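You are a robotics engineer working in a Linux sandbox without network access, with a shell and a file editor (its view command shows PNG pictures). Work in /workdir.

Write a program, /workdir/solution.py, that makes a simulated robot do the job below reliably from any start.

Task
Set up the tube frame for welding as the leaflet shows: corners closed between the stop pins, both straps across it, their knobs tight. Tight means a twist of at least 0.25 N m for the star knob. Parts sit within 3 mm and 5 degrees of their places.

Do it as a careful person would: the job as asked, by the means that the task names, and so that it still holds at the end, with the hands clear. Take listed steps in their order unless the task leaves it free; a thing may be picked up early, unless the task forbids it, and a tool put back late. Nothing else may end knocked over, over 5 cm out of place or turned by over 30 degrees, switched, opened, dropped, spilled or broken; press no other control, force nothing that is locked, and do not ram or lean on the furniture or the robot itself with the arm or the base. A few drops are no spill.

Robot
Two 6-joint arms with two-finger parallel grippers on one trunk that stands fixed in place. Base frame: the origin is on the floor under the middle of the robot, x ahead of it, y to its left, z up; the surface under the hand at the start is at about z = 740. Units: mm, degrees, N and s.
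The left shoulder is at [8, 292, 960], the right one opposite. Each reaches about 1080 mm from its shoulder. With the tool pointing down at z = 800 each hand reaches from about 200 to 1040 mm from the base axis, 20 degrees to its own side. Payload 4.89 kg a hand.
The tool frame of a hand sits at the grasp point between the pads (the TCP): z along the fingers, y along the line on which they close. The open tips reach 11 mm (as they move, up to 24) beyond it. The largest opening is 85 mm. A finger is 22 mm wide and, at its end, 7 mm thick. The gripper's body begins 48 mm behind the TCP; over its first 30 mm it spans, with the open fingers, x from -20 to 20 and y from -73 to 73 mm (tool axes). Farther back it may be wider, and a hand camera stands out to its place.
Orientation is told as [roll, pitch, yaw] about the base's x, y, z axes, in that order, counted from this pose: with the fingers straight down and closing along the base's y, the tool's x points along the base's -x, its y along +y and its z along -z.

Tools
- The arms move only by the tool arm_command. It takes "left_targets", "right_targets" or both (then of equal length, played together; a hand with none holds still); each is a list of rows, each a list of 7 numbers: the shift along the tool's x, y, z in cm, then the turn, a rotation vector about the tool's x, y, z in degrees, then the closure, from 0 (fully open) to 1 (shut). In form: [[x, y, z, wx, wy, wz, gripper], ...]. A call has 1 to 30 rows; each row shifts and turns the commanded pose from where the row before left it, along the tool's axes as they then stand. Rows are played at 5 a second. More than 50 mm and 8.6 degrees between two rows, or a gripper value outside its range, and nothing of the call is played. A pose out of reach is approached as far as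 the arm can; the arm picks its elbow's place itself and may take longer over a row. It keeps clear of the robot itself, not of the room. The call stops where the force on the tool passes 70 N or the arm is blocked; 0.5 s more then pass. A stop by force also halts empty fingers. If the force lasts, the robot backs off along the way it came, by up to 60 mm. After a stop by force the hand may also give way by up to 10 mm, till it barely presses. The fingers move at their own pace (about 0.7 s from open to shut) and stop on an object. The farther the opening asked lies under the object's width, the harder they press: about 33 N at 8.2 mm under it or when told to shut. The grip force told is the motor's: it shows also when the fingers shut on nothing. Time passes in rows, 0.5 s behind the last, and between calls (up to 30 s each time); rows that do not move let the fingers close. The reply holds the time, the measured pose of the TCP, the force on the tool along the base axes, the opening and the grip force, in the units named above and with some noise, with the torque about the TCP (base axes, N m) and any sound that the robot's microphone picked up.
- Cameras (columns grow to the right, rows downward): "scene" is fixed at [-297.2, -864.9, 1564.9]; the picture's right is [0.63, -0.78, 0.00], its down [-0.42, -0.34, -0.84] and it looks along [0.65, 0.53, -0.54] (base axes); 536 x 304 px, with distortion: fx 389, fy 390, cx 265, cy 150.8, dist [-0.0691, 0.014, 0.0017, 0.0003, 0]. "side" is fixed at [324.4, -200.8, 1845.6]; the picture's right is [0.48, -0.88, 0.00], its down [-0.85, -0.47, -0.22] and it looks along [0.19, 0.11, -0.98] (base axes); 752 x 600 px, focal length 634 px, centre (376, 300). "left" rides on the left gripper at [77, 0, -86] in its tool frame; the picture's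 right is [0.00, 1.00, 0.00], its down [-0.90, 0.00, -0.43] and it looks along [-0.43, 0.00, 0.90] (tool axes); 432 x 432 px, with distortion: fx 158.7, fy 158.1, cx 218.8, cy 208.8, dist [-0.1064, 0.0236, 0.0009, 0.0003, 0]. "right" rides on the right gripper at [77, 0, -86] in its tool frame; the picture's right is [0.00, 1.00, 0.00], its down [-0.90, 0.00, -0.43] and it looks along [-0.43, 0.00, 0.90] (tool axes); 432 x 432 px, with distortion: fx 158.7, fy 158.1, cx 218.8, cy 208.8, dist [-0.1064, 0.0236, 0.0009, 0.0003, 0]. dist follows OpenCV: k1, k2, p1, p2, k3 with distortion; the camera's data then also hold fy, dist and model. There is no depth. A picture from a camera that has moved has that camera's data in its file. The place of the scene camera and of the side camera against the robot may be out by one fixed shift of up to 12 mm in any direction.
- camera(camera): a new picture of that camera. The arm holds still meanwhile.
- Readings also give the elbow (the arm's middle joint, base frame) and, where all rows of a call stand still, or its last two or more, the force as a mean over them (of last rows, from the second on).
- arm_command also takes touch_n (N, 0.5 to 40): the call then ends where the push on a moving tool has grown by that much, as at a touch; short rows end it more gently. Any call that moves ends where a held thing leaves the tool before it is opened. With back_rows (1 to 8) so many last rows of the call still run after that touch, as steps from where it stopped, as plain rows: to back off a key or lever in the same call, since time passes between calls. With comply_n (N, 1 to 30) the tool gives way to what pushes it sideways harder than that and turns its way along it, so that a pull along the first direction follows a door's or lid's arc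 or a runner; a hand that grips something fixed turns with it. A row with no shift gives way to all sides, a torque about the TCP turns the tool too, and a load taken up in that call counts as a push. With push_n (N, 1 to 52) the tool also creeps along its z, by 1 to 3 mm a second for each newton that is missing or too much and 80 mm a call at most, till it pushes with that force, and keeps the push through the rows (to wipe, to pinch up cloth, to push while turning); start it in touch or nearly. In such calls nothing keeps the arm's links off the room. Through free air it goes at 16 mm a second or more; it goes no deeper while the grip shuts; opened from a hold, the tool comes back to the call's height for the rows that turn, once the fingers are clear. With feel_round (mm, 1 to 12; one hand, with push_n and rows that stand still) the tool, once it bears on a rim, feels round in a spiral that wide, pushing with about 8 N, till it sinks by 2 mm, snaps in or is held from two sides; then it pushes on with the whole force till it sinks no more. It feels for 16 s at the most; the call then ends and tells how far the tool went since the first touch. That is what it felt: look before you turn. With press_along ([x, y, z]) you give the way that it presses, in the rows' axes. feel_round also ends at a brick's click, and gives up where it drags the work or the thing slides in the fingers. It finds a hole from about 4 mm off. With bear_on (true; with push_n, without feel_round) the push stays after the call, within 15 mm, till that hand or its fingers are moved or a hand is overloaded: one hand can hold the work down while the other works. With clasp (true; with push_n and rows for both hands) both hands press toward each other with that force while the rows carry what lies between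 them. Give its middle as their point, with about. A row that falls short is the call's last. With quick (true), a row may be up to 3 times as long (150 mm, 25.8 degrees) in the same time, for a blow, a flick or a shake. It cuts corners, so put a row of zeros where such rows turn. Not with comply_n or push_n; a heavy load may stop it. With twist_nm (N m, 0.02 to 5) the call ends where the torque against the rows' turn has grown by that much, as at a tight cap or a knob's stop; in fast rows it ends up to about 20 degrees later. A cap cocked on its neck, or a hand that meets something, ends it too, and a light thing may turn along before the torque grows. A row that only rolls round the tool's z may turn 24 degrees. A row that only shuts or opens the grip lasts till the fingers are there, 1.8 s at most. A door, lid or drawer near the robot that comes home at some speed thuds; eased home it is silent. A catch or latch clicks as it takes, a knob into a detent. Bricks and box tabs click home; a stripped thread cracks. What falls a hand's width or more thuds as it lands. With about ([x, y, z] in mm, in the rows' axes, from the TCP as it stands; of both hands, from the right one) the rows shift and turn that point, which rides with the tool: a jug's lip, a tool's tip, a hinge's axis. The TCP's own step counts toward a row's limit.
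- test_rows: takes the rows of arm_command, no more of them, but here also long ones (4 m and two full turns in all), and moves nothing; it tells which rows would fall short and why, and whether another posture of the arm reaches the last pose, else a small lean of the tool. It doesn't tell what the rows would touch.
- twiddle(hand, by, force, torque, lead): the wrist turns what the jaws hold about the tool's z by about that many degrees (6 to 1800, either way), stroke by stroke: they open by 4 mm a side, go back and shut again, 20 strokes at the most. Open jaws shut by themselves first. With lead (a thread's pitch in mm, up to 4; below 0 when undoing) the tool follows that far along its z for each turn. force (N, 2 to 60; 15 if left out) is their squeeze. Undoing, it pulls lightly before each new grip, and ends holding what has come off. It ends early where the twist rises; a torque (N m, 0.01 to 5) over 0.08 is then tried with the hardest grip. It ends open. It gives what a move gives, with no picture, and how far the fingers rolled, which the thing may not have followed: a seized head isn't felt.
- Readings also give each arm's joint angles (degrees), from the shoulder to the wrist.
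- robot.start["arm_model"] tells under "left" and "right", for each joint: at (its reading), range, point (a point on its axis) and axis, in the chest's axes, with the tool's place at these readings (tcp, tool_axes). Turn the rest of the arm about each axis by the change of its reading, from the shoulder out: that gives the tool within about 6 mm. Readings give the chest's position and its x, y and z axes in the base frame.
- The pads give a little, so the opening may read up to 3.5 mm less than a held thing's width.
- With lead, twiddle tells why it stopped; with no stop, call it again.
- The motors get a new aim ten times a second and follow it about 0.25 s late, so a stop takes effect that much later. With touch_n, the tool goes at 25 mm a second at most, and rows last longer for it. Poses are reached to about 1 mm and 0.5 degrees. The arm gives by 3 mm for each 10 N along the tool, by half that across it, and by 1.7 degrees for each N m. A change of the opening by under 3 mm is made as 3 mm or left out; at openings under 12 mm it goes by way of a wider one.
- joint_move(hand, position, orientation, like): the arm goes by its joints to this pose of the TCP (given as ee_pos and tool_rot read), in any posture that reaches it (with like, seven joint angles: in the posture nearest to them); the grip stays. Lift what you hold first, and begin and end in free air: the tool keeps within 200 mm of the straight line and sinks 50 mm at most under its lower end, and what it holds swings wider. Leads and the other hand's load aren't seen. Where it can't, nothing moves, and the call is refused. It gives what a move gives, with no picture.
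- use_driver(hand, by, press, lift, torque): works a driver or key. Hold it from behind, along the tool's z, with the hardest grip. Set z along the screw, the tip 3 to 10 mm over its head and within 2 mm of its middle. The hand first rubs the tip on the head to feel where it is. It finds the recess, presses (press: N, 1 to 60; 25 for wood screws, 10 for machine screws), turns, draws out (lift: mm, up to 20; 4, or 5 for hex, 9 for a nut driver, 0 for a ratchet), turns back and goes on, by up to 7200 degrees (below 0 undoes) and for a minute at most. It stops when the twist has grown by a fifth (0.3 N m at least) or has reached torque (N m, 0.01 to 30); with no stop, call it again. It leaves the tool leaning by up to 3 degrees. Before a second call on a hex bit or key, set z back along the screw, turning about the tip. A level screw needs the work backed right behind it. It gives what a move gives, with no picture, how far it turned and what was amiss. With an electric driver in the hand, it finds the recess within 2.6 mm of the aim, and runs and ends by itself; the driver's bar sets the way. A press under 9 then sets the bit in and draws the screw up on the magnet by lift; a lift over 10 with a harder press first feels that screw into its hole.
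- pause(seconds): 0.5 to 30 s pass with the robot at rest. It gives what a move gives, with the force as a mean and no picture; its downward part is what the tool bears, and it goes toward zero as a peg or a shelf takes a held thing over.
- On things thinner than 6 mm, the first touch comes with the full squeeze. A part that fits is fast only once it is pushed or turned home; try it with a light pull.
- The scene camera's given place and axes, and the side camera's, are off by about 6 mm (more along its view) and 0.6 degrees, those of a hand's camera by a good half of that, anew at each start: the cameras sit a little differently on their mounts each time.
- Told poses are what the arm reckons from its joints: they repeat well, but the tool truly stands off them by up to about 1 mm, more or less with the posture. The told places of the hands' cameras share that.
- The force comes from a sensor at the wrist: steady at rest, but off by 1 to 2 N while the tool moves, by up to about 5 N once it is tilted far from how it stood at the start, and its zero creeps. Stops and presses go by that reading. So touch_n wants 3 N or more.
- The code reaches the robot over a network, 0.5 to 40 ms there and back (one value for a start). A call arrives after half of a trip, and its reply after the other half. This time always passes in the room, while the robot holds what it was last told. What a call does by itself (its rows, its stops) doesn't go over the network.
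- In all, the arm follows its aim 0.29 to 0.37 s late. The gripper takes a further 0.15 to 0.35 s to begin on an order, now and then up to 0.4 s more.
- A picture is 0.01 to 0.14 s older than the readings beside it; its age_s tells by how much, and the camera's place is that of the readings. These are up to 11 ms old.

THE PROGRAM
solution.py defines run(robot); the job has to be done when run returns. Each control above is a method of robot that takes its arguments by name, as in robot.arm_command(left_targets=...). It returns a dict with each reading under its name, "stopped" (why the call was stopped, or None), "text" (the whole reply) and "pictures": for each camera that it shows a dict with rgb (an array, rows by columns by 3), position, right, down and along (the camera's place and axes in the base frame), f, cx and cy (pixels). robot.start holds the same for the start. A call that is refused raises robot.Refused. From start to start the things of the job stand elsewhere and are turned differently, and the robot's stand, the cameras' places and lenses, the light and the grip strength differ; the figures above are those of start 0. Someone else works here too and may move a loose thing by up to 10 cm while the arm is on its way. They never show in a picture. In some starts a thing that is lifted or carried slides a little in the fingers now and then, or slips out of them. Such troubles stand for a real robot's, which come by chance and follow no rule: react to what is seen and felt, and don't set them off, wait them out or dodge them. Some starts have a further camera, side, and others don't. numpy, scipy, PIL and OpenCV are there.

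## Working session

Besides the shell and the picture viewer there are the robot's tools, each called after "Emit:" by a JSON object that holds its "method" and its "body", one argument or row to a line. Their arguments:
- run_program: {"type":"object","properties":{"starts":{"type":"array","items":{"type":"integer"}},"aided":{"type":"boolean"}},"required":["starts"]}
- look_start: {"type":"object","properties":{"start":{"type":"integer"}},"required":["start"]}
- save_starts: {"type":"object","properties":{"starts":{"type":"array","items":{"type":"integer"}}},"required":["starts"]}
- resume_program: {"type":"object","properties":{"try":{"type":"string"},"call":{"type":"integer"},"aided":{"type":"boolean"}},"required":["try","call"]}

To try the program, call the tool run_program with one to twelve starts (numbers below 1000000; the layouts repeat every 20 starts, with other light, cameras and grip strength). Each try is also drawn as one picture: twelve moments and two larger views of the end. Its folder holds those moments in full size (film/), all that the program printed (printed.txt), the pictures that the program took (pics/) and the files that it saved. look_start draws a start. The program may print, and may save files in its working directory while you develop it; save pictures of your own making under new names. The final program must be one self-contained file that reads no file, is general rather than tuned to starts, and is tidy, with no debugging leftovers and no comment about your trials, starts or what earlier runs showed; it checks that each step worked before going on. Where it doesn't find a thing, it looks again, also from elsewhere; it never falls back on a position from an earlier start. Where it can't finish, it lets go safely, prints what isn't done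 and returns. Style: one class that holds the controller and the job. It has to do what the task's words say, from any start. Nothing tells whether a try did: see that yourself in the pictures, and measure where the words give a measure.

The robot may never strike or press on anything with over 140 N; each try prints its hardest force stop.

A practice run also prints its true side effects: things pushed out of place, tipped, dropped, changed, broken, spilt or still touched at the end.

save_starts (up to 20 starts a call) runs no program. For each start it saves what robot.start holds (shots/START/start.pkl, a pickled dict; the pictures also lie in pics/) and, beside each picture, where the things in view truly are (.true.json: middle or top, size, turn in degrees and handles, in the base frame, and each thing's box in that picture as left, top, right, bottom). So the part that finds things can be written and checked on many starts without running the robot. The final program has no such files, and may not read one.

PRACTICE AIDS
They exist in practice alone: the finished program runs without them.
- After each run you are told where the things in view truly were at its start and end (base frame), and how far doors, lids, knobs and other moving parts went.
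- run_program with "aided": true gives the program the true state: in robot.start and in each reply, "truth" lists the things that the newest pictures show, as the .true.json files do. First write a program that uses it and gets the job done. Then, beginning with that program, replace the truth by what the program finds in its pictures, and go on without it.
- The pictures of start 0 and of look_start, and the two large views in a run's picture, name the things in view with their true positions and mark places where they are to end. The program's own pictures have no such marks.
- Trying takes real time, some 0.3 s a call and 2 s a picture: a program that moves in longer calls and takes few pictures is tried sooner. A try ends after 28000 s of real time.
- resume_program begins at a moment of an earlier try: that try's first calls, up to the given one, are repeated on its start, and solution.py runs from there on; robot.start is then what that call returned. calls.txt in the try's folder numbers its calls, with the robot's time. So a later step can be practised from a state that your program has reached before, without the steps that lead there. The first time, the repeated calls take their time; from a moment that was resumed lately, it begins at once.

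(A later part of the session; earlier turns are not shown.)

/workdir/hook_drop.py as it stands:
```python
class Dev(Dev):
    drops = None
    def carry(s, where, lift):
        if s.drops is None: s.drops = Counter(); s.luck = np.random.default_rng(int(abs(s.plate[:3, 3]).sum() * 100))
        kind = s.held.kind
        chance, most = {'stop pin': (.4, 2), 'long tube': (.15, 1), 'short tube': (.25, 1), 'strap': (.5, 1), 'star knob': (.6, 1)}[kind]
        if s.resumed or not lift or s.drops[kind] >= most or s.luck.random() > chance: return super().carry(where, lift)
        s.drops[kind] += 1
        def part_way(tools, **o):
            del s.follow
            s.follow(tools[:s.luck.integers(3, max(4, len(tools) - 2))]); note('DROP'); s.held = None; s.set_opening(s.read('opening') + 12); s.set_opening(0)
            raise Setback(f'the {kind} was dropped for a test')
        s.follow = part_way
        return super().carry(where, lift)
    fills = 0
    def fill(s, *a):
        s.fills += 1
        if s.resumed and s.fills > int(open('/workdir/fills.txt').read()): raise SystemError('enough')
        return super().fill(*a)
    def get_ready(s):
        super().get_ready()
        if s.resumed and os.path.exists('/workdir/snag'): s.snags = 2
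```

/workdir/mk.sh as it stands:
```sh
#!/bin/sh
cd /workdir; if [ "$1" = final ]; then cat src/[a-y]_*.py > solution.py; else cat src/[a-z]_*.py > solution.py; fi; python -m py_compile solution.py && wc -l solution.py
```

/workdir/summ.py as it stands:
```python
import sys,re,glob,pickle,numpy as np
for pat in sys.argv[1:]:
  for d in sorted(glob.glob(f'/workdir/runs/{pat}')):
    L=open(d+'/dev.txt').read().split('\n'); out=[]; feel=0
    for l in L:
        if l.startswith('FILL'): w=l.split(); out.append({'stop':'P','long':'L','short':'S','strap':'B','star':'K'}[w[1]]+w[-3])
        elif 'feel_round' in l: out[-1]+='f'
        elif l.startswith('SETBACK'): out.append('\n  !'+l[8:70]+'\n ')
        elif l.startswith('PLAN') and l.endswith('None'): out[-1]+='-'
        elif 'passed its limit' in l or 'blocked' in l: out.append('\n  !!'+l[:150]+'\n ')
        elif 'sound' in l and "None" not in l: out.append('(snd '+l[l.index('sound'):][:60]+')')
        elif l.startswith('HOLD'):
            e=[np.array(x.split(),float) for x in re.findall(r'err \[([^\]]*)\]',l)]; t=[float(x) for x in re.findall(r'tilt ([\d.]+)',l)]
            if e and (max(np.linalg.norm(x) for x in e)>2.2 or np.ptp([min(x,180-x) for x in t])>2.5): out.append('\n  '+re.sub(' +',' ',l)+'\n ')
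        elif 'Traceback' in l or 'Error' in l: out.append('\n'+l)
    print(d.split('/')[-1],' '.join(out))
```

```bash
cd /workdir && grep -v "   pic " runs/020_start11/dev.txt | grep -B14 -A12 SETBACK | cut -c1-220
```

```text
     c 175 t332 r {'touch_n': 8} [641.0, -140.4, 819.4] [0.1, 0.4, -90.0] F [0.4, 0.8, -4.7] T [-0.11, 0.09, 0.02] op 25.0  
     c 176 t335 r {'touch_n': 12} [641.2, -140.5, 799.2] [0.0, 0.3, -90.0] F [-0.6, -0.5, 3.9] T [0.02, 0.18, 0.07] op 25.0  
     c 177 t338 r  [641.2, -140.5, 799.2] [0.0, 0.3, -90.0] F [0.0, 0.6, -0.9] T [-0.11, 0.0, 0.01] op 35.5  
     c 178 t339 r  [640.5, -140.1, 881.8] [0.0, 0.3, -90.0] F [0.6, 1.0, -1.0] T [-0.14, 0.08, 0.0] op 35.5  
   fit long tube [ 641.23 -140.49  784.29] yaw -90.0 tilt 0.0 R e0.94 c0.93 n40 | err [0.23 0.51 0.29] yaw -90.0 tilt 0
FILL short tube [   0. -124.] after call 179 cpu 40
PLAN 0.1s ('right', 9.9, array([29.  ,  0.  , 14.94]), [(0.0, 190.0), (0.0, 0.0)], [36, 36])
     c 180 t346 r  [622.1, 114.6, 854.8] [0.1, 0.3, 116.3] F [0.9, 0.7, -0.5] T [-0.08, 0.13, 0.02] op 35.5  
     c 181 t350 r  [615.9, 205.9, 843.4] [0.4, 0.0, -170.0] F [1.0, 0.7, -0.8] T [-0.09, 0.13, 0.0] op 35.5  
   fit short tube [645.   210.96 752.3 ] yaw -171.0 tilt 0.0 R e0.97 c0.96 n32 | err [-1.   -0.04  0.3 ] yaw -170.0 tilt 0
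     c 183 t351 r  [616.7, 206.5, 795.2] [-0.4, 0.0, -171.0] F [0.5, 0.9, -0.2] T [-0.12, 0.09, 0.01] op 35.5  
     c 184 t352 r {'touch_n': 8} [616.2, 205.8, 774.1] [0.4, 0.0, -171.0] F [0.4, 1.2, -0.7] T [-0.17, 0.06, 0.03] op 35.5  
     c 185 t354 r {'touch_n': 8} [616.8, 206.8, 767.7] [-0.4, 0.0, -171.0] F [0.5, 0.4, -0.8] T [-0.06, 0.06, 0.03] op 35.5  
     c 186 t355 r  [616.8, 206.8, 767.7] [-0.4, 0.0, -171.0] F [0.3, 0.5, -0.7] T [-0.07, 0.04, 0.04] op 0.0  
SETBACK the fingers did not close on the short tube
RECOVER after call 186
     c 187 t357 r  [616.8, 206.8, 767.7] [-0.4, 0.0, -171.0] F [0.1, 0.3, -0.7] T [-0.04, 0.02, 0.04] op 9.9  
     c 188 t358 r  [616.8, 206.7, 807.1] [-0.4, 0.0, -171.0] F [0.6, 0.2, -0.5] T [-0.05, 0.09, 0.01] op 9.9  
     c 189 t365 r  [497.2, -558.8, 1033.4] [0.1, 0.0, -0.1] F [0.3, 0.8, -0.6] T [-0.11, 0.06, -0.01] op 9.9  
     c 190 t368 l  [627.2, 305.8, 911.8] [0.0, 0.1, -0.2] F [-0.3, -0.6, 0.7] T [0.08, -0.01, 0.03] op 85.1  
     c 192 t370 l  [746.8, 207.7, 912.8] [-0.1, -0.1, 0.3] F [-0.4, 0.1, 0.4] T [-0.02, -0.02, 0.01] op 85.1  
     c 194 t372 l  [625.8, 106.7, 911.3] [-0.1, -0.2, -0.2] F [0.2, -0.3, 0.2] T [0.04, 0.06, 0.0] op 85.1  
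STOCK
   fit short tube [608.34 313.83 752.3 ] yaw 18.5 tilt 0.0 R e0.97 c0.96 n112 | err [-0.66 -0.17  0.3 ] yaw 18.0 tilt 0
   fit stop pin [815.52 -39.76 776.28] yaw 28.7 tilt 0.0 R e0.99 c0.72 n73 | err [0.52 0.24 0.28] yaw -53.0 tilt 1
   fit stop pin [715.42  10.67 776.27] yaw -149.8 tilt 0.0 R e0.96 c0.94 n122 | err [0.42 0.67 0.27] yaw -67.0 tilt 0
   fit stop pin [615.51 -39.78 776.27] yaw 29.9 tilt 0.0 R e0.88 c0.83 n96 | err [0.51 0.22 0.27] yaw -58.0 tilt 0
```

```bash
cd /workdir && for r in runs/014_* runs/020_*; do grep -v "   pic " $r/dev.txt | grep -v "^   fit\|^HOLD" | grep -B2 "SETBACK.*slipped" | sed -e "s/ F \[.*op / op /" | cut -c1-170 | sed "s|^|${r#runs/} |"; done
```

```text
014_start6      c 215 t383 l  [552.3, 408.4, 766.1] [-0.1, -0.2, -111.6] op 24.8  
014_start6      c 217 t386 l  [625.6, 258.6, 807.6] [-0.2, 0.1, -54.2] op 0.0 stopped in row 12 (left hand): the held thing left the tool; the comma 
014_start6 SETBACK the short tube slipped out of the fingers
014_start9      c 176 t323 l  [597.5, 316.8, 767.6] [0.0, 0.0, 1.1] op 24.8  
014_start9      c 178 t325 l  [597.1, 303.4, 823.6] [0.1, -0.1, -2.8] op 0.0 stopped in row 5 (left hand): the held thing left the tool; the comman 
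014_start9 SETBACK the long tube slipped out of the fingers
020_start10      c 228 t414 r  [766.8, -309.7, 765.2] [0.4, 0.0, 80.2] op 26.0  
020_start10      c 230 t416 r  [764.1, -293.4, 839.0] [0.3, 0.0, 75.7] op 0.0 stopped in row 7 (right hand): the held thing left the tool; the comma 
020_start10 SETBACK the strap slipped out of the fingers
020_start14      c 190 t359 l  [738.3, 413.5, 766.7] [0.0, 0.3, -0.9] op 25.2  
020_start14      c 192 t361 l  [729.6, 329.4, 818.9] [0.2, 0.0, -30.3] op 0.0 stopped in row 7 (left hand): the held thing left the tool; the comman 
020_start14 SETBACK the short tube slipped out of the fingers
020_start14 --
020_start14      c 222 t410 l  [599.9, 521.5, 767.9] [-0.1, -0.4, -129.0] op 24.9  
020_start14      c 224 t413 l  [648.1, 419.7, 796.1] [0.0, 0.2, -85.6] op 0.0 stopped in row 9 (left hand): the held thing left the tool; the comman 
020_start14 SETBACK the short tube slipped out of the fingers
020_start16      c 158 t306 l  [699.1, 276.8, 768.2] [0.0, -0.1, -10.4] op 24.8  
020_start16      c 160 t309 l  [710.1, 249.4, 847.9] [0.2, -0.1, 2.8] op 0.0 stopped in row 8 (left hand): the held thing left the tool; the comman 
020_start16 SETBACK the long tube slipped out of the fingers
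020_start16 --
020_start16      c 245 t456 r  [773.9, -237.6, 766.5] [0.4, 0.0, 91.3] op 25.8  
020_start16      c 247 t458 r  [773.5, -237.9, 819.3] [0.3, 0.0, 91.3] op 0.0 stopped in row 4 (right hand): the held thing left the tool; the comma 
020_start16 SETBACK the strap slipped out of the fingers
020_start17      c 88 t174 r  [634.5, -340.1, 793.3] [-0.3, 0.2, 2.6] op 24.8  
020_start17      c 90 t176 r  [629.5, -240.6, 831.5] [-0.4, 0.0, 13.0] op 0.0 stopped in row 9 (right hand): the held thing left the tool; the comma 
020_start17 SETBACK the stop pin slipped out of the fingers
020_start17 --
020_start17      c 238 t464 l  [740.7, 187.7, 767.5] [0.1, 0.3, 2.0] op 24.8  
020_start17      c 240 t468 l  [768.8, 52.8, 867.4] [0.1, -0.2, 53.7] op 0.0 stopped in row 15 (left hand): the held thing left the tool; the comma 
020_start17 SETBACK the long tube slipped out of the fingers
020_start17 --
020_start17      c 284 t542 l  [655.0, 299.5, 766.8] [0.0, 0.0, -5.0] op 24.8  
020_start17      c 286 t545 l  [660.4, 217.4, 827.1] [0.0, 0.1, -33.8] op 0.0 stopped in row 8 (left hand): the held thing left the tool; the comman 
020_start17 SETBACK the short tube slipped out of the fingers
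020_start19      c 135 t252 r  [574.4, -448.2, 793.0] [0.4, 0.1, -0.3] op 24.9  
020_start19      c 137 t254 r  [592.3, -336.1, 821.5] [-0.2, 0.2, 12.6] op 0.0 stopped in row 10 (right hand): the held thing left the tool; the comm 
020_start19 SETBACK the stop pin slipped out of the fingers
020_start8      c 210 t384 l  [746.0, 476.6, 767.6] [0.3, 0.0, 13.0] op 24.7  
020_start8      c 212 t387 l  [722.5, 384.9, 792.9] [0.2, 0.1, -44.3] op 0.0 stopped in row 11 (left hand): the held thing left the tool; the comma 
020_start8 SETBACK the short tube slipped out of the fingers
```

```bash
cd /workdir && cat src/b_vision.py
```

```text
# ------------------------------------------------------------------ vision

def told_camera(picture):
    axes = np.array([picture["right"], picture["down"], picture["along"]], float).T
    return pose(picture["position"], turn_of(axes))


def make_view(picture, mount, white, tool, opening):
    """A hand camera's picture with its corrected pose and a mask of what the gripper leaves free."""
    rgb = picture["rgb"].astype(np.float32)
    view = SimpleNamespace(
        told=told_camera(picture), camera=told_camera(picture) @ mount,
        focal=np.array([picture["f"], picture.get("fy", picture["f"])]),
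        centre=np.array([picture["cx"], picture["cy"]]) - 0.5, dist=picture.get("dist", np.zeros(5)),
        light=((rgb + 2) / 257) ** 2.2, log=np.log(cv2.GaussianBlur(rgb, (0, 0), 0.7) + 4),
        white=white, colours={}, tool=tool, boxes=gripper_boxes(opening)[:-2],
        free=np.zeros(rgb.shape[:2], np.float32))
    view.free[3:int(0.75 * len(rgb)), 3:-3] = 1
    view.frame = view.free
    return masked(view, [transform(tool, box_points(*box, 100)) for box in view.boxes])


def masked(view, clouds):
    """The view without the pixels that these convex clouds of points cover."""
    covered = np.zeros(view.free.shape, np.uint8)
    for cloud in clouds:
        cv2.fillConvexPoly(covered, cv2.convexHull(project(view, cloud).round().astype(np.int32)), 1)
    return SimpleNamespace(**{**vars(view), "free": view.free * (1 - cv2.dilate(covered, None))})


def project(view, points):
    local = (points - view.camera[:3, 3]) @ view.camera[:3, :3]
    depth = np.maximum(local[..., 2], 0.3 * norm(local, axis=-1) + 1e-6)
    x, y = local[..., 0] / depth, local[..., 1] / depth
    r2 = x * x + y * y
    k1, k2, p1, p2, k3 = view.dist
    gain = 1 + r2 * (k1 + r2 * (k2 + r2 * k3))
    return np.stack([x * gain + 2 * p1 * x * y + p2 * (r2 + 2 * x * x),
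                     y * gain + p1 * (r2 + 2 * y * y) + 2 * p2 * x * y], -1) * view.focal + view.centre


def sample(image, pixels, how=cv2.INTER_LINEAR):
    """An image's values at pixel positions of any array shape."""
    count = pixels.size // 2
    table = np.zeros((count // 1024 + 1, 1024, 2), np.float32)
    table.reshape(-1, 2)[:count] = pixels.reshape(-1, 2)
    values = cv2.remap(image, table, None, how, borderMode=cv2.BORDER_REPLICATE)
    return values.reshape(table.size // 2, -1)[:count].reshape(pixels.shape[:-1] + image.shape[2:])


def colour_map(view, colour):
    """How much each pixel looks like this colour, from 0 to 1; the plate's steel is the white."""
    if colour not in view.colours:
        red, green, blue = np.moveaxis(view.log - view.white, -1, 0)
        if colour == "yellow":
            value = ramp(green - blue - 1.3 * (red - green), 0.08, 0.24) * ramp(red - green, 0.05, 0.1)
        elif colour == "wood":
            value = ramp(green - blue, 0.12, 0.24) * ramp(red - green, 0.08, 0.16)
        elif colour == "red":
            value = ramp(red - 2 * green + blue, 0.08, 0.3) * ramp(red - green, 0.1, 0.2)
        elif colour == "blue":
            value = ramp(blue - red, 0.02, 0.065) * ramp(blue - red, 0.35, 0.25)
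        elif colour == "green":
            value = ramp(green - red, 0.15, 0.35) * ramp(green - blue, 0.03, 0.1)
        elif colour == "dark":
            grey = ramp(red - green, 0.16, 0.11) * ramp(red - green, -0.1, -0.05) * ramp(blue - red, 0.07, 0.02)
            around = ndimage.uniform_filter(ndimage.grey_closing(green, 61), 21)
            value = ramp(around - green, 0.05, 0.9) * grey
        else:
            value = ramp(ndimage.grey_closing(green, 5) - np.percentile(green, 75), -0.5, 0.6)
        view.colours[colour] = value.astype(np.float32)
    return view.colours[colour]


def ray_hits(things, points, directions):
    rays = points[:, None] + unit(directions)[:, None] * np.r_[1:12:1.5, 12:80:4][:, None]
    return clearance(things, rays).min(1) < -0.4


def in_sight(view, points, things):
    """Which points are in the picture and hidden neither by the gripper nor by these things."""
    eye = view.camera[None, :3, 3]
    start, end = transform(inv(view.tool), eye), transform(inv(view.tool), points)
    crossing = (view.boxes - start) / (end - start + 1e-9)[:, None, None]
    enter, leave = crossing.min(2).max(-1), crossing.max(2).min(-1)
    behind_gripper = (np.maximum(enter, 0) < np.minimum(leave, 0.97)).any(1)
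    return (sample(view.frame, project(view, points)) > 0.99) & ~behind_gripper & ~ray_hits(things, points, eye - points)


def outward(model, index, sight):
    """The directions that lead off a model across these edges, at right angles to the line of sight."""
    across = unit(np.cross(model.tangents[index], sight))
    return across * np.where(dot(across, model.normals[index].sum(1)) < 0, -1, 1)[:, None]


def nearness(view, points):
    return ramp(norm(points - view.camera[:3, 3], axis=-1), 650, 250) ** 2


def overlap(model, poses, views, gap):
    """For each pose, how well the model's outline has its colour inside and another outside."""
    points, normals = model.points[model.painted], model.normals[model.painted]
    total, weight = np.zeros(len(poses)), np.full(len(poses), 1e-6)
    for view in (view for view in views if nearness(view, poses[:, :3, 3]).max() > 0.1):
        eye = np.einsum("nji,nj->ni", poses[:, :3, :3], view.camera[:3, 3] - poses[:, :3, 3])
        facing = [eye @ normals[:, k].T > dot(points, normals[:, k]) for k in (0, 1)]
        which, index = np.nonzero(facing[0] != facing[1])
        axes = poses[which, :3, :3]
        edge = np.einsum("nij,nj->ni", axes, points[index]) + poses[which, :3, 3]
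        off = gap * np.einsum("nij,nj->ni", axes, outward(model, index, eye[which] - points[index]))
        pixels = project(view, np.stack([edge - off, edge + off]))
        inside, outside = sample(colour_map(view, model.colour), pixels)
        seen, near = sample(view.free, pixels).min(0), nearness(view, poses[:, :3, 3])
        contrast = 0.2 * inside + 0.8 * np.tanh(3 * (inside - outside))
        total += near * np.bincount(which, seen * contrast, len(poses))
        weight += near * np.bincount(which, 0.85 * seen + 0.15, len(poses))
    return total / weight


def climb(model, poses, views, spread, rng):
    """Improve the likeliest poses by random steps that shrink from `spread`; gives them with the best first."""
    poses, tries = poses[np.argsort(-overlap(model, poses, views, spread[0]))[:8]], 32
    for scale in np.geomspace(1, 0.12, 10):
        steps = rng.normal(size=(len(poses), tries, 7)) * (rng.random((len(poses), tries, 7)) < 0.4) * scale
        steps[:, 0] = 0
        steps = steps.reshape(-1, 7) * (*spread, model.radius / 5)
        trial = moved(np.repeat(poses, tries, 0) @ pose(steps[:, 6:] * (1, 0, 0)), steps[:, :3], steps[:, 3:6])
        score = overlap(model, trial, views, 1.5 + 4 * scale).reshape(-1, tries)
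        poses = trial[score.argmax(1) + tries * np.arange(len(poses))]
    return poses[np.argsort(-score.max(1))]


def match_edges(thing, view, others, reach):
    """Look up to `reach` pixels across each visible edge of a thing for that edge in the picture.

    Gives the edge points, the directions across them, the offsets found (mm),
    the size of a pixel there (mm), and how clear each edge is, from 0 to 1.
    """
    model = thing.shape
    sight = transform(inv(thing.pose), view.camera[None, :3, 3]) - model.points
    facing = dot(sight[:, None], model.normals) > 0
    outline = facing[:, 0] != facing[:, 1]
    crease = model.creases & facing.all(1) & (np.abs(model.normals[..., 2]).max(1) > 0.99)
    index = np.flatnonzero(outline | crease)
    points = transform(thing.pose, model.points[index])
    across = outward(model, index, sight[index]) @ thing.pose[:3, :3].T
    alike = [other for other in others if other.shape.colour == model.colour]
    blends = outline[index] & ray_hits(alike, points + 2 * across, points - view.camera[:3, 3])
    shows = in_sight(view, points, [thing, *others]) & ~blends & (clearance(alike, points) > 3)
    index, points, across = index[shows], points[shows], across[shows]
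    along = model.tangents[index] @ thing.pose[:3, :3].T
    pixel = 1 / norm(project(view, points + across) - project(view, points), axis=1)

    steps = np.arange(-reach - 2, reach + 2.01, 0.25)
    lines = points[:, None] + across[:, None] * (pixel[:, None] * steps)[..., None]
    light = np.mean([sample(view.light, project(view, lines + (side * pixel[:, None] * along)[:, None]),
                            cv2.INTER_CUBIC) for side in (-0.8, 0, 0.8)], 0)
    slope = ndimage.gaussian_filter1d(light, 2, axis=1, order=1)
    level = ndimage.gaussian_filter1d(light, 4, axis=1) + 0.01
    strength = 4 * norm(slope / level, axis=-1)
    if model.colour:
        colour = sample(colour_map(view, model.colour), project(view, lines))
        inside, outside = np.roll(colour, 7, 1), np.roll(colour, -7, 1)
        fitting = np.where(outline[index, None], ramp(inside - 0.75 * outside, 0, 0.4),
                           ramp(np.minimum(inside, outside), 0, 0.3))
        strength = np.minimum(strength, 0.4) * np.where(model.painted[index, None], 0.25 + 0.75 * fitting, 1)
    steep = norm(slope / level.mean(1, keepdims=True), axis=-1)
    before, after = np.roll(steep, 1, 1), np.roll(steep, -1, 1)
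    peaks = (steep >= before) & (steep > after) & (np.abs(steps) <= reach)
    merit = peaks * np.sqrt(strength) * np.exp(-(steps / reach) ** 2)
    best = np.arange(len(points)), merit.argmax(1)
    between = 0.125 * (before - after)[best] / np.minimum((before - 2 * steep + after)[best], -1e-9)
    offset = (steps[best[1]] + np.clip(between, -0.25, 0.25)) * pixel
    return points, across, offset, pixel, ramp(strength[best], 0.03, 0.1) * peaks[best]


def apart_from(things, views, below_plate=False):
    """The views without the parts among these things, and without the plate where that may hide what is sought."""
    known = [transform(thing.pose, thing.shape.points) for thing in things if thing.kind in STEPS]
    known += [transform(thing.pose, box_points((-125, -175, -12), (125, 175, 0), 90))
              for thing in things if thing.kind == "plate" and below_plate]
    return [masked(view, known) for view in views]


def fit(thing, views, others, doubt, frame=np.eye(3), reaches=(5, 4, 3, 2, 2, 2)):
    """The thing with its pose fitted to the edges in the pictures, and how well its edges and colour then match.

    doubt: how far the given pose may be off, along and about the frame's axes.
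    """
    found = new_thing(thing.kind, thing.pose, thing.resting)
    model, middle = thing.shape, thing.pose[:3, 3]
    below_plate = middle[2] < others[0].pose[2, 3] - 12
    views = [view for view in views if nearness(view, middle) > 0.15] or views[:1]
    others = [other for other in others
              if other is not thing and norm(other.pose[:3, 3] - middle) < other.shape.radius + model.radius + 60]
    idle_turn = np.r_[0, 0, 0, thing.pose[:3, 2] @ frame, 0] * model.round
    stiffness = np.diag(1 / np.square([*doubt, model.swell])) + 100 * np.outer(idle_turn, idle_turn)
    change = np.zeros(7)
    for reach in reaches:
        matches = [match_edges(found, view, others, reach) for view in views]
        points, across, offset, pixel, clear = (np.concatenate(column) for column in zip(*matches))
        if len(points) < 8:
            return new_thing(thing.kind, thing.pose, thing.resting)
        levers = np.radians(np.cross(points - found.pose[:3, 3], across))
        slopes = np.c_[across @ frame, levers @ frame, np.ones(len(points))]
        step = np.zeros(7)
        for width in (reach, reach / 2, reach / 4):
            error = (offset - slopes @ step) / pixel
            weighted = slopes.T * clear / (1 + (error / width) ** 2) ** 2 / (0.6 * pixel) ** 2
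            step = np.linalg.solve(weighted @ slopes + stiffness, weighted @ offset - stiffness @ change)
        change[:6] += step[:6]
        found.pose = moved(found.pose, frame @ step[:3], frame @ step[3:6])
    agree = clear * ramp(np.abs(offset - slopes @ step) / np.maximum(pixel, 0.8), 1.5, 0.7)
    shares = (across @ found.pose[:3, :3]) ** 2 + 1 / len(points)
    found.edge_match, found.edges_seen = min(agree @ shares / shares.sum(0)), len(points)
    if model.colour:
        found.colour_match = overlap(model, found.pose[None], apart_from(others, views, below_plate), 4)[0]
    return found


def mitres(tube, others):
    """For each end of a tube at which another one adjoins: points on their tops, in rows across the seam."""
    for end in (1, -1):
        middle = (end * (tube.shape.points[:, 0].max() - 12.5), 0, 12.5)
        patch = grid(np.arange(-6, 6.1, 1.5), np.arange(-10, 10.1, 0.25)) @ [(end, -1, 0), (end, 1, 0)] / np.sqrt(2)
        points = transform(tube.pose, middle + patch).reshape(9, -1, 3)
        if tube.kind.endswith("tube") and clearance(others, points[:, -1]).max() < 2:
            yield points


def widest_gap(tube, views, others):
    """The width of the widest dark gap that shows between a tube and its neighbours."""
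    widths = [0]
    for points, view in product(mitres(tube, others), views):
        if in_sight(view, points[4, ::10], others).all():
            light = sample(view.light, project(view, points), cv2.INTER_CUBIC).mean((0, 2))
            widths.append(0.25 * np.maximum(0.95 - light / ndimage.grey_closing(light, 41), 0).sum())
    return max(widths)


def likeness(thing):
    return thing.edge_match + thing.colour_match + 0.15 * thing.resting


def convincing(thing):
    return thing.edge_match > 0.5 and thing.colour_match > 0.15 and likeness(thing) > 1.1


def certain(thing):
    return thing.edge_match > 0.7 and likeness(thing) > 1.45


def settled(model, where, others):
    """The poses near this one in which a model lies level on the table or on another thing, the nearest first."""
    up = max(model.rests[:, 2, :3] @ where[:3, :3].T, key=lambda axis: axis[2])
    level = moved(where, turn=righting(up))
    above = transform(level, model.points)[:, 2].min() - others[0].pose[2, 3]
    surfaces = [-PLATE_HEIGHT, BLOCK_HEIGHT - PLATE_HEIGHT, 0, 25, 35]
    if model.round and level[2, 2] > 0.99:
        surfaces += [surface - model.depth for surface in surfaces[1:3]]
    for surface in sorted(surfaces, key=lambda z: abs(z - above)):
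        trial = moved(level, (surface - above) * UP)
        gaps = clearance(others, transform(trial, model.points))
        borne = surface == -PLATE_HEIGHT or gaps.min() < 2
        if tilt(up) < 25 and abs(surface - above) < 20 and borne and gaps[model.painted].min() > -3:
            yield trial


def likely_poses(model, views, others, area):
    """Rough poses for the middle of a model: where the pictures show a patch of its colour and size."""
    places = transform(others[0].pose, grid(*area))
    total, weight = 0, 0.2
    for view in views:
        pixels = project(view, places)
        seen = sample(view.free, pixels) * nearness(view, places)
        total, weight = total + seen * sample(colour_map(view, model.colour), pixels), weight + seen
    share = (total / weight).astype(np.float32)
    gaps = clearance(others, places[share > 0.2])
    height = places[share > 0.2, 2] - others[0].pose[2, 3] + PLATE_HEIGHT
    share[share > 0.2] *= (gaps > 2) * np.where(np.minimum(gaps, height) < 30, 1, 0.7)
    share = share.reshape([len(axis) for axis in area]) ** 2
    half = model.points[model.painted, :2].max(0)
    steps = AREA_STEP * np.arange(-(half.max() // AREA_STEP) - 3, half.max() // AREA_STEP + 4)
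    angles = np.arange(0, 180, 6 if half[0] > 1.2 * half[1] else 180)
    scores = []
    for angle in angles:
        gap = (np.abs(grid(steps, steps) @ spin(angle)[:2, :2]) - half).max(1).reshape(len(steps), -1)
        inside, around = ramp(gap, 1, -4), ramp(np.abs(gap - 10), 8, 2)
        scores.append(cv2.filter2D(share, -1, inside / inside.sum() - 0.7 * around / around.sum()))
    best, turn = np.max(scores, 0), angles[np.argmax(scores, 0)]
    peaks = np.argsort(-(best * (best == ndimage.maximum_filter(best, 7))).ravel())[:5]
    return pose(places[peaks], turn.reshape(-1, 1)[peaks] * UP)


def each(poses, turns):
    return (poses[:, None] @ turns).reshape(-1, 4, 4)


def finds_near(kind, rough, views, others, rng):
    """Things fitted near a rough pose of their middle: first lying on the table, then in any way."""
    model = SHAPES[kind]
    heights = model.points[model.painted, 2]
    middle = pose((heights.min() + heights.max()) / 2 * UP)
    rolls = middle @ model.rests @ inv(middle)
    starts = each(rough @ spin(np.arange(0, 360, 20)), model.rests @ inv(middle))

    def resting(poses):
        return [fit(new_thing(kind, level, resting=True), views, others, RESTING)
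                for where in poses for level in settled(model, where, others)]

    drop = transform(starts, model.points)[..., 2].min(1) - others[0].pose[2, 3] + PLATE_HEIGHT
    poses = each(pose(grid((-8, 0, 8), (-8, 0, 8), [0])), moved(starts, -drop[:, None] * UP))
    poses = climb(model, poses, apart_from(others, views, below_plate=True), (6, 6, 0, 0, 0, 8), rng)
    yield resting(each(poses[:1], rolls))

    rest = apart_from(others, views)
    poses = climb(model, starts, rest, (6, 6, 6, 0, 0, 8), rng)
    poses = climb(model, each(poses[:2], rolls), rest, (5, 5, 4, 8, 8, 8), rng)
    askew = [fit(new_thing(kind, where), views, others, FREE) for where in each(poses[:1], rolls)]
    for thing in askew:
        if abs(room(others, transform(thing.pose, model.skin))) > 4:
            thing.edge_match /= 2   # it would hang in the air, or stick in something
    yield askew + resting([poses[0], *(thing.pose for thing in askew)])


def search(kind, views, others, area, rng):
    """The thing of this kind, in an area round the plate (the first of the others), that fits the pictures best."""
    found = []
    for rough in likely_poses(SHAPES[kind], apart_from(others, views), others, area):
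        for finds in finds_near(kind, rough, views, others, rng):
            found = sorted(found + finds, key=likeness)
            if found and likeness(found[-1]) > 1.8:
                return found[-1]
    return found[-1]


def search_standing(kind, views, others, area, rng):
    """The same for a tall thing that stands on the table."""
    model = SHAPES[kind]
    spots = grid(area[0][::3], area[1][::3], [model.foot - PLATE_HEIGHT], (-12, 0, 12))
    poses = others[0].pose @ pose(spots[:, :3], spots[:, 3:] * UP)
    on_table = np.abs(spots[:, 1]) < TABLE[1, 1] - model.radius
    poses = poses[on_table & (clearance(others, transform(poses, model.points[::5])).min(1) > 5)]
    poses = climb(model, poses, views, (13, 13, 0, 0, 0, 5), rng)
    return fit(new_thing(kind, poses[0], resting=True), views, others, RESTING)


def dark_spots(view, z):
    """The middles of all round dark spots of a hole's size, taken to lie at this height."""
    steps = np.arange(-440, 441, 2.0)
    points = grid(view.camera[0, 3] + 100 + steps, view.camera[1, 3] + steps, [z]).reshape(len(steps), -1, 3)
    pixels = project(view, points)
    level = sample(view.log, pixels).mean(-1)
    soft = cv2.GaussianBlur(level, (0, 0), 1.0)
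    around = np.min([np.roll(soft, shift, (0, 1)) for shift in np.round(ring(7.5, 0, 12)[:, :2]).astype(int)], 0)
    free = ndimage.minimum_filter(sample(view.free, pixels), 9)
    contrast = (around - cv2.GaussianBlur(level, (0, 0), 1.6)) * free
    return points[(contrast > 0.25) & (contrast == ndimage.maximum_filter(contrast, 13))]


def find_grid(view, z):
    """The plate's rough pose from its holes, and by how many holes it beats the next best; or None."""
    spots = dark_spots(view, z)[:, :2]
    cells, lattice = [], None
    for spot in spots:
        for x, y in (spots - spot)[np.abs(norm(spots - spot, axis=1) - HOLE_PITCH) < 6]:
            angle = (np.degrees(np.arctan2(y, x)) + 45) % 90 - 45
            trial = np.vstack([HOLE_PITCH * spin(angle)[:2, :2].T, spot])
            for reach in (1.5, 3, 8):
                exact = (spots - trial[2]) @ inv(trial[:2])
                whole = np.round(exact)
                hit = (norm(exact - whole, axis=1) < 0.14) & (norm(whole, axis=1) < reach)
                trial, _, rank, _ = np.linalg.lstsq(np.c_[whole[hit], np.ones(hit.sum())], spots[hit], rcond=None)
                if rank < 3:
                    break
            if rank == 3 and hit.sum() > len(cells):
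                cells, lattice = whole[hit], trial
    if len(cells) < 8:
        return None
    seen = set(map(tuple, cells))
    options = []
    for quarter in (0, 90):
        pattern = np.round(transform(spin(quarter), HOLES)[:, :2] / HOLE_PITCH)
        options += [(len(seen & set(map(tuple, pattern + middle))), -quarter, middle)
                    for middle in product(range(-6, 7), repeat=2)]
    second, (count, quarter, middle) = sorted(options)[-2:]
    eye = view.camera[:3, 3]
    scale = np.sqrt(abs(np.linalg.det(lattice[:2]))) / HOLE_PITCH
    angle = np.degrees(np.arctan2(lattice[0, 1] - lattice[1, 0], lattice[0, 0] + lattice[1, 1])) + quarter
    return pose(eye + (np.r_[np.r_[middle, 1] @ lattice, z] - eye) / scale, angle * UP), count - second[0]


def sight_holes(view, plate):
    """The holes whose round rims show in a picture: their places on the plate, and where they are seen."""
    middles = dark_spots(view, plate[2, 3])
    rays, radii = ring(1, 0), np.arange(3, 13.01, 0.25)
    design = np.c_[rays[:, :2], np.ones(len(rays))]
    if not len(middles):
        return middles, middles
    for _ in range(3):
        pixels = project(view, middles[:, None, None] + rays[:, None] * radii[:, None])
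        slope = ndimage.gaussian_filter1d(sample(view.light, pixels, cv2.INTER_CUBIC).mean(-1), 2.5, order=1)
        weights = np.maximum(slope - 0.7 * slope.max(-1, keepdims=True), 0) + 1e-12
        rim = weights @ radii / weights.sum(-1)
        circle = rim @ np.linalg.pinv(design).T
        middles[:, :2] += circle[:, :2]
    gaps = norm(middles[:, None] - transform(plate, HOLES), axis=-1)
    good = ((np.std(circle @ design.T - rim, axis=1) < 0.5) & (np.abs(circle[:, 2] - 8.2) < 1.2)
            & (sample(view.free, pixels).min((1, 2)) > 0.99) & (gaps.min(1) < 20))
    return HOLES[gaps.argmin(1)[good]], middles[good]


def solve_mount(views, plate):
    """The camera's offset on its mount, the level plate's pose, and the holes' median error in pixels."""
    def unpack(values):
        return pose(values[:3], values[3:6]), moved(plate, values[6:9], values[9] * UP)

    def errors(values):
        mount, where = unpack(values)
        for view in views:
            view.camera = view.told @ mount
        return np.concatenate([(project(view, transform(where, holes)) - pixels).ravel()
                               for view, holes, pixels in sightings])

    values = np.zeros(10)
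    for _ in range(3):
        seen = [(view, *sight_holes(view, unpack(values)[1])) for view in views]
        sightings = [(view, holes, project(view, middles)) for view, holes, middles in seen if len(holes) > 3]
        if len(sightings) < 4:
            return np.eye(4), plate, np.inf
        values = least_squares(errors, values, loss="soft_l1", f_scale=0.3).x
    return *unpack(values), np.median(np.abs(errors(values)))
```

```bash
cd /workdir && cp hook_drop.py hook.py && ./mk.sh
```

```text
1579 solution.py
```

Emit:
{"method": "run_program", "body": {
  "starts": [8,10,11,14,16],
  "aided": true
}}

```text
start 8: the program ran to its end; ended at 1050 s after 395 calls; force stops 0; side effects: none; picture: runs/021_start8/film.png
truly, at the start (base frame, mm): stop pin middle [575.0, -232.0, 766.0], turned -90.0 degrees; stop pin middle [575.0, -290.0, 766.0], turned -90.0 degrees; stop pin middle [575.0, -348.0, 766.0], turned -90.0 degrees; stop pin middle [635.0, -232.0, 766.0], turned -90.0 degrees; stop pin middle [635.0, -290.0, 766.0], turned -90.0 degrees; stop pin middle [635.0, -348.0, 766.0], turned -90.0 degrees; long mitered tube middle [672.0, 214.0, 752.0], turned 4.0 degrees; short mitered tube middle [644.0, 350.0, 752.0], turned 171.0 degrees; long mitered tube middle [738.0, 278.0, 752.0], turned 3.0 degrees; short mitered tube middle [702.0, 467.0, 752.0], turned 13.0 degrees; clamp strap middle [728.0, -269.0, 745.0], turned -87.0 degrees; clamp strap middle [778.0, -326.0, 745.0], turned -88.0 degrees; star knob middle [877.0, -246.0, 751.0], turned -99.0 degrees; star knob middle [845.0, -352.0, 751.0], turned -64.0 degrees
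truly, at the end (base frame, mm): stop pin middle [715.0, 160.0, 776.0], turned -45.0 degrees; stop pin middle [615.0, 110.0, 776.0], turned -70.0 degrees; stop pin middle [615.0, -90.0, 776.0], turned -69.0 degrees; stop pin middle [815.0, 110.0, 776.0], turned -44.0 degrees; stop pin middle [815.0, -90.0, 776.0], turned -79.0 degrees; stop pin middle [715.0, -140.0, 778.0], turned -72.0 degrees; long mitered tube middle [640.0, 10.0, 784.0], turned -90.0 degrees; short mitered tube middle [715.0, -113.0, 784.0], turned 0.0 degrees; long mitered tube middle [790.0, 10.0, 784.0], turned 90.0 degrees; short mitered tube middle [715.0, 134.0, 784.0], turned -180.0 degrees; clamp strap middle [715.0, 60.0, 802.0], turned -180.0 degrees; clamp strap middle [715.0, -40.0, 802.0], turned -180.0 degrees; star knob middle [715.0, 60.0, 818.0], turned -88.0 degrees; star knob middle [715.0, -40.0, 818.0], turned -31.0 degrees
Placing a stop pin: the stop pin was dropped for a test.
Placing a stop pin: the stop pin was dropped for a test.
Placing a strap: the strap was dropped for a test.
Placing a star knob: the star knob was dropped for a test.
The frame is set up and both knobs are tight.

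start 10: the program ran to its end; ended at 1123 s after 432 calls; force stops 0; side effects: none; picture: runs/021_start10/film.png
truly, at the start (base frame, mm): stop pin middle [575.0, -282.0, 766.0], turned -90.0 degrees; stop pin middle [575.0, -340.0, 766.0], turned -90.0 degrees; stop pin middle [575.0, -398.0, 766.0], turned -90.0 degrees; stop pin middle [635.0, -282.0, 766.0], turned -90.0 degrees; stop pin middle [635.0, -340.0, 766.0], turned -90.0 degrees; stop pin middle [635.0, -398.0, 766.0], turned -90.0 degrees; long mitered tube middle [680.0, 168.0, 752.0], turned 9.0 degrees; short mitered tube middle [675.0, 311.0, 752.0], turned 166.0 degrees; long mitered tube middle [661.0, 237.0, 752.0], turned -1.0 degrees; short mitered tube middle [791.0, 451.0, 752.0], turned -65.0 degrees; clamp strap middle [706.0, -315.0, 745.0], turned -87.0 degrees; clamp strap middle [766.0, -309.0, 745.0], turned -100.0 degrees; star knob middle [842.0, -268.0, 751.0], turned -90.0 degrees; star knob middle [837.0, -412.0, 751.0], turned -91.0 degrees
truly, at the end (base frame, mm): stop pin middle [615.0, -140.0, 776.0], turned -22.0 degrees; stop pin middle [615.0, 60.0, 776.0], turned -57.0 degrees; stop pin middle [715.0, -190.0, 776.0], turned -77.0 degrees; stop pin middle [815.0, 60.0, 776.0], turned -67.0 degrees; stop pin middle [715.0, 110.0, 776.0], turned -179.0 degrees; stop pin middle [815.0, -140.0, 776.0], turned -74.0 degrees; long mitered tube middle [640.0, -40.0, 784.0], turned -90.0 degrees; short mitered tube middle [716.0, -165.0, 784.0], turned 0.0 degrees; long mitered tube middle [790.0, -39.0, 784.0], turned 90.0 degrees; short mitered tube middle [715.0, 84.0, 784.0], turned -180.0 degrees; clamp strap middle [715.0, -90.0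, 802.0], turned 179.0 degrees; clamp strap middle [715.0, 10.0, 802.0], turned 179.0 degrees; star knob middle [715.0, 10.0, 818.0], turned -89.0 degrees; star knob middle [715.0, -90.0, 818.0], turned -155.0 degrees
Placing a stop pin: the stop pin was dropped for a test.
Placing a stop pin: the stop pin was dropped for a test.
Placing a stop pin: the stop pin slipped out of the fingers.
Placing a short tube: the short tube was dropped for a test.
Placing a strap: the strap slipped out of the fingers.
Placing a strap: the strap slipped out of the fingers.
The frame is set up and both knobs are tight.

start 11: the program ran to its end; ended at 1402 s after 674 calls; force stops 0; side effects: none; picture: runs/021_start11/film.png
truly, at the start (base frame, mm): stop pin middle [575.0, -382.0, 766.0], turned -90.0 degrees; stop pin middle [575.0, -440.0, 766.0], turned -90.0 degrees; stop pin middle [575.0, -498.0, 766.0], turned -90.0 degrees; stop pin middle [635.0, -382.0, 766.0], turned -90.0 degrees; stop pin middle [635.0, -440.0, 766.0], turned -90.0 degrees; stop pin middle [635.0, -498.0, 766.0], turned -90.0 degrees; long mitered tube middle [658.0, 72.0, 752.0], turned -3.0 degrees; short mitered tube middle [646.0, 211.0, 752.0], turned -170.0 degrees; long mitered tube middle [737.0, 141.0, 752.0], turned 0.0 degrees; short mitered tube middle [609.0, 314.0, 752.0], turned 18.0 degrees; clamp strap middle [721.0, -428.0, 745.0], turned -98.0 degrees; clamp strap middle [784.0, -441.0, 745.0], turned -96.0 degrees; star knob middle [848.0, -371.0, 751.0], turned -102.0 degrees; star knob middle [853.0, -461.0, 751.0], turned 162.0 degrees
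truly, at the end (base frame, mm): stop pin middle [715.0, 10.0, 776.0], turned -69.0 degrees; stop pin middle [815.0, -240.0, 776.0], turned -68.0 degrees; stop pin middle [615.0, -240.0, 776.0], turned -68.0 degrees; stop pin middle [815.0, -40.0, 776.0], turned -70.0 degrees; stop pin middle [615.0, -40.0, 776.0], turned -102.0 degrees; stop pin middle [715.0, -290.0, 776.0], turned -63.0 degrees; long mitered tube middle [790.0, -140.0, 784.0], turned 90.0 degrees; short mitered tube middle [716.0, -265.0, 784.0], turned 0.0 degrees; long mitered tube middle [640.0, -140.0, 784.0], turned 90.0 degrees; short mitered tube middle [715.0, -16.0, 784.0], turned -180.0 degrees; clamp strap middle [715.0, -90.0, 802.0], turned 180.0 degrees; clamp strap middle [715.0, -190.0, 802.0], turned -180.0 degrees; star knob middle [715.0, -90.0, 818.0], turned -156.0 degrees; star knob middle [708.0, -218.0, 783.0], turned 123.0 degrees
Placing a stop pin: the stop pin was dropped for a test.
Placing a stop pin: the fingers did not close on the stop pin.
Placing a long tube: the long tube was dropped for a test.
Placing a strap: the strap was dropped for a test.
Placing a star knob: the star knob was dropped for a test.
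Giving up: a star knob could not be placed.
Not done: the star knob at (0, -50) on the plate.

start 14: the program ran to its end; ended at 1110 s after 413 calls; force stops 0; side effects: none; picture: runs/021_start14/film.png
truly, at the start (base frame, mm): stop pin middle [575.0, -182.0, 766.0], turned -90.0 degrees; stop pin middle [575.0, -240.0, 766.0], turned -90.0 degrees; stop pin middle [575.0, -298.0, 766.0], turned -90.0 degrees; stop pin middle [635.0, -182.0, 766.0], turned -90.0 degrees; stop pin middle [635.0, -240.0, 766.0], turned -90.0 degrees; stop pin middle [635.0, -298.0, 766.0], turned -90.0 degrees; long mitered tube middle [682.0, 263.0, 752.0], turned 5.0 degrees; short mitered tube middle [711.0, 413.0, 752.0], turned 179.0 degrees; long mitered tube middle [726.0, 367.0, 752.0], turned 1.0 degrees; short mitered tube middle [619.0, 544.0, 752.0], turned 51.0 degrees; clamp strap middle [701.0, -232.0, 745.0], turned -99.0 degrees; clamp strap middle [764.0, -225.0, 745.0], turned -92.0 degrees; star knob middle [844.0, -153.0, 751.0], turned -74.0 degrees; star knob middle [886.0, -255.0, 751.0], turned 8.0 degrees
truly, at the end (base frame, mm): stop pin middle [715.0, 210.0, 776.0], turned -59.0 degrees; stop pin middle [615.0, 160.0, 776.0], turned -62.0 degrees; stop pin middle [615.0, -40.0, 776.0], turned -78.0 degrees; stop pin middle [815.0, 160.0, 776.0], turned -69.0 degrees; stop pin middle [815.0, -40.0, 776.0], turned -62.0 degrees; stop pin middle [715.0, -90.0, 776.0], turned -72.0 degrees; long mitered tube middle [640.0, 60.0, 784.0], turned -90.0 degrees; short mitered tube middle [716.0, -64.0, 784.0], turned 0.0 degrees; long mitered tube middle [790.0, 60.0, 784.0], turned 90.0 degrees; short mitered tube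 middle [714.0, 184.0, 784.0], turned -180.0 degrees; clamp strap middle [715.0, 110.0, 802.0], turned 180.0 degrees; clamp strap middle [715.0, 10.0, 802.0], turned 180.0 degrees; star knob middle [715.0, 110.0, 818.0], turned -90.0 degrees; star knob middle [715.0, 10.0, 818.0], turned 24.0 degrees
Placing a stop pin: the stop pin was dropped for a test.
Placing a stop pin: the stop pin was dropped for a test.
Placing a strap: the strap was dropped for a test.
Placing a strap: the strap slipped out of the fingers.
Placing a star knob: the star knob was dropped for a test.
The frame is set up and both knobs are tight.

start 16: the program ran to its end; ended at 1209 s after 461 calls; force stops 0; side effects: none; picture: runs/021_start16/film.png
truly, at the start (base frame, mm): stop pin middle [575.0, -182.0, 766.0], turned -90.0 degrees; stop pin middle [575.0, -240.0, 766.0], turned -90.0 degrees; stop pin middle [575.0, -298.0, 766.0], turned -90.0 degrees; stop pin middle [635.0, -182.0, 766.0], turned -90.0 degrees; stop pin middle [635.0, -240.0, 766.0], turned -90.0 degrees; stop pin middle [635.0, -298.0, 766.0], turned -90.0 degrees; long mitered tube middle [700.0, 277.0, 752.0], turned -11.0 degrees; short mitered tube middle [602.0, 406.0, 752.0], turned 178.0 degrees; long mitered tube middle [677.0, 351.0, 752.0], turned 3.0 degrees; short mitered tube middle [617.0, 529.0, 752.0], turned 127.0 degrees; clamp strap middle [716.0, -258.0, 745.0], turned -94.0 degrees; clamp strap middle [774.0, -237.0, 745.0], turned -89.0 degrees; star knob middle [837.0, -147.0, 751.0], turned 99.0 degrees; star knob middle [859.0, -278.0, 751.0], turned -84.0 degrees
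truly, at the end (base frame, mm): stop pin middle [715.0, 210.0, 776.0], turned 162.0 degrees; stop pin middle [615.0, 160.0, 776.0], turned -73.0 degrees; stop pin middle [615.0, -40.0, 776.0], turned -79.0 degrees; stop pin middle [815.0, 160.0, 776.0], turned -52.0 degrees; stop pin middle [815.0, -40.0, 776.0], turned -55.0 degrees; stop pin middle [715.0, -90.0, 776.0], turned -71.0 degrees; long mitered tube middle [790.0, 60.0, 784.0], turned 90.0 degrees; short mitered tube middle [715.0, -64.0, 784.0], turned 0.0 degrees; long mitered tube middle [640.0, 60.0, 784.0], turned -90.0 degrees; short mitered tube middle [714.0, 184.0, 784.0], turned 180.0 degrees; clamp strap middle [715.0, 10.0, 802.0], turned 180.0 degrees; clamp strap middle [715.0, 110.0, 802.0], turned 179.0 degrees; star knob middle [715.0, 110.0, 818.0], turned -91.0 degrees; star knob middle [715.0, 10.0, 818.0], turned -81.0 degrees
Placing a stop pin: the stop pin slipped out of the fingers.
Placing a stop pin: the stop pin slipped out of the fingers.
Placing a strap: the strap was dropped for a test.
Placing a star knob: the star knob was dropped for a test.
The frame is set up and both knobs are tight.
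```

```bash
cd /workdir && rm hook.py; python summ.py '021_*' | grep -v HOLD | cut -c1-200
```

```text
021_start10 P52 P68 
  !the stop pin was dropped for a test
  P86 
  !the stop pin was dropped for a test
  P105 
  !the stop pin slipped out of the fingers
  P124 P143 P160f P175f P190 L213 L228 S244 
  !the short tube was dropped for a test
  S263 S279 
  B300f B316 
  !the strap slipped out of the fingers
  B332 
  !the strap slipped out of the fingers
  B348-- B358f K379 K402
021_start11 P52f P67 P83 
  !the stop pin was dropped for a test
  P101 
  !the fingers did not close on the stop pin
  P115 P133f P148 P164f L185 L200 
  !the long tube was dropped for a test
  L218 S233 S250 B274 
  !the strap was dropped for a test
  B292f B307f K328 K351 
  !the star knob was dropped for a test
  K369- B386f K407- B424f K445- B462f K483- B500f K521- B538f K559- B576f K597- B614f K635- B652f
021_start14 P52 
 f P70 P86f P101 
  !the stop pin was dropped for a test
  P120 
  !the stop pin was dropped for a test
  P138f P153f P168f L190 L205 S220 
  S236 B257 
  !the strap was dropped for a test
  B276 
  !the strap slipped out of the fingers
  B292 
 f B307f K331 K357 
  !the star knob was dropped for a test
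  K381
021_start16 P52 P69 
  !the stop pin slipped out of the fingers
  P85f P102f P117 
  !the stop pin slipped out of the fingers
  P134 
 f P149 
  
 f P164f L186 L201 
  S217 
  S233 B256 
  !the strap was dropped for a test
  L275- S275- B282f B297f S320 K341 
  !the star knob was dropped for a test
  K400 
 f K430
021_start8 P52 
  !the stop pin was dropped for a test
  P72 P89 
  !the stop pin was dropped for a test
  P107 P123 P139f P155 
 f P172f L193 L213 S229 
  S245 B268 
  !the strap was dropped for a test
  B287f B302f K323 
  !the star knob was dropped for a test
  K341 
  
 f K365
```

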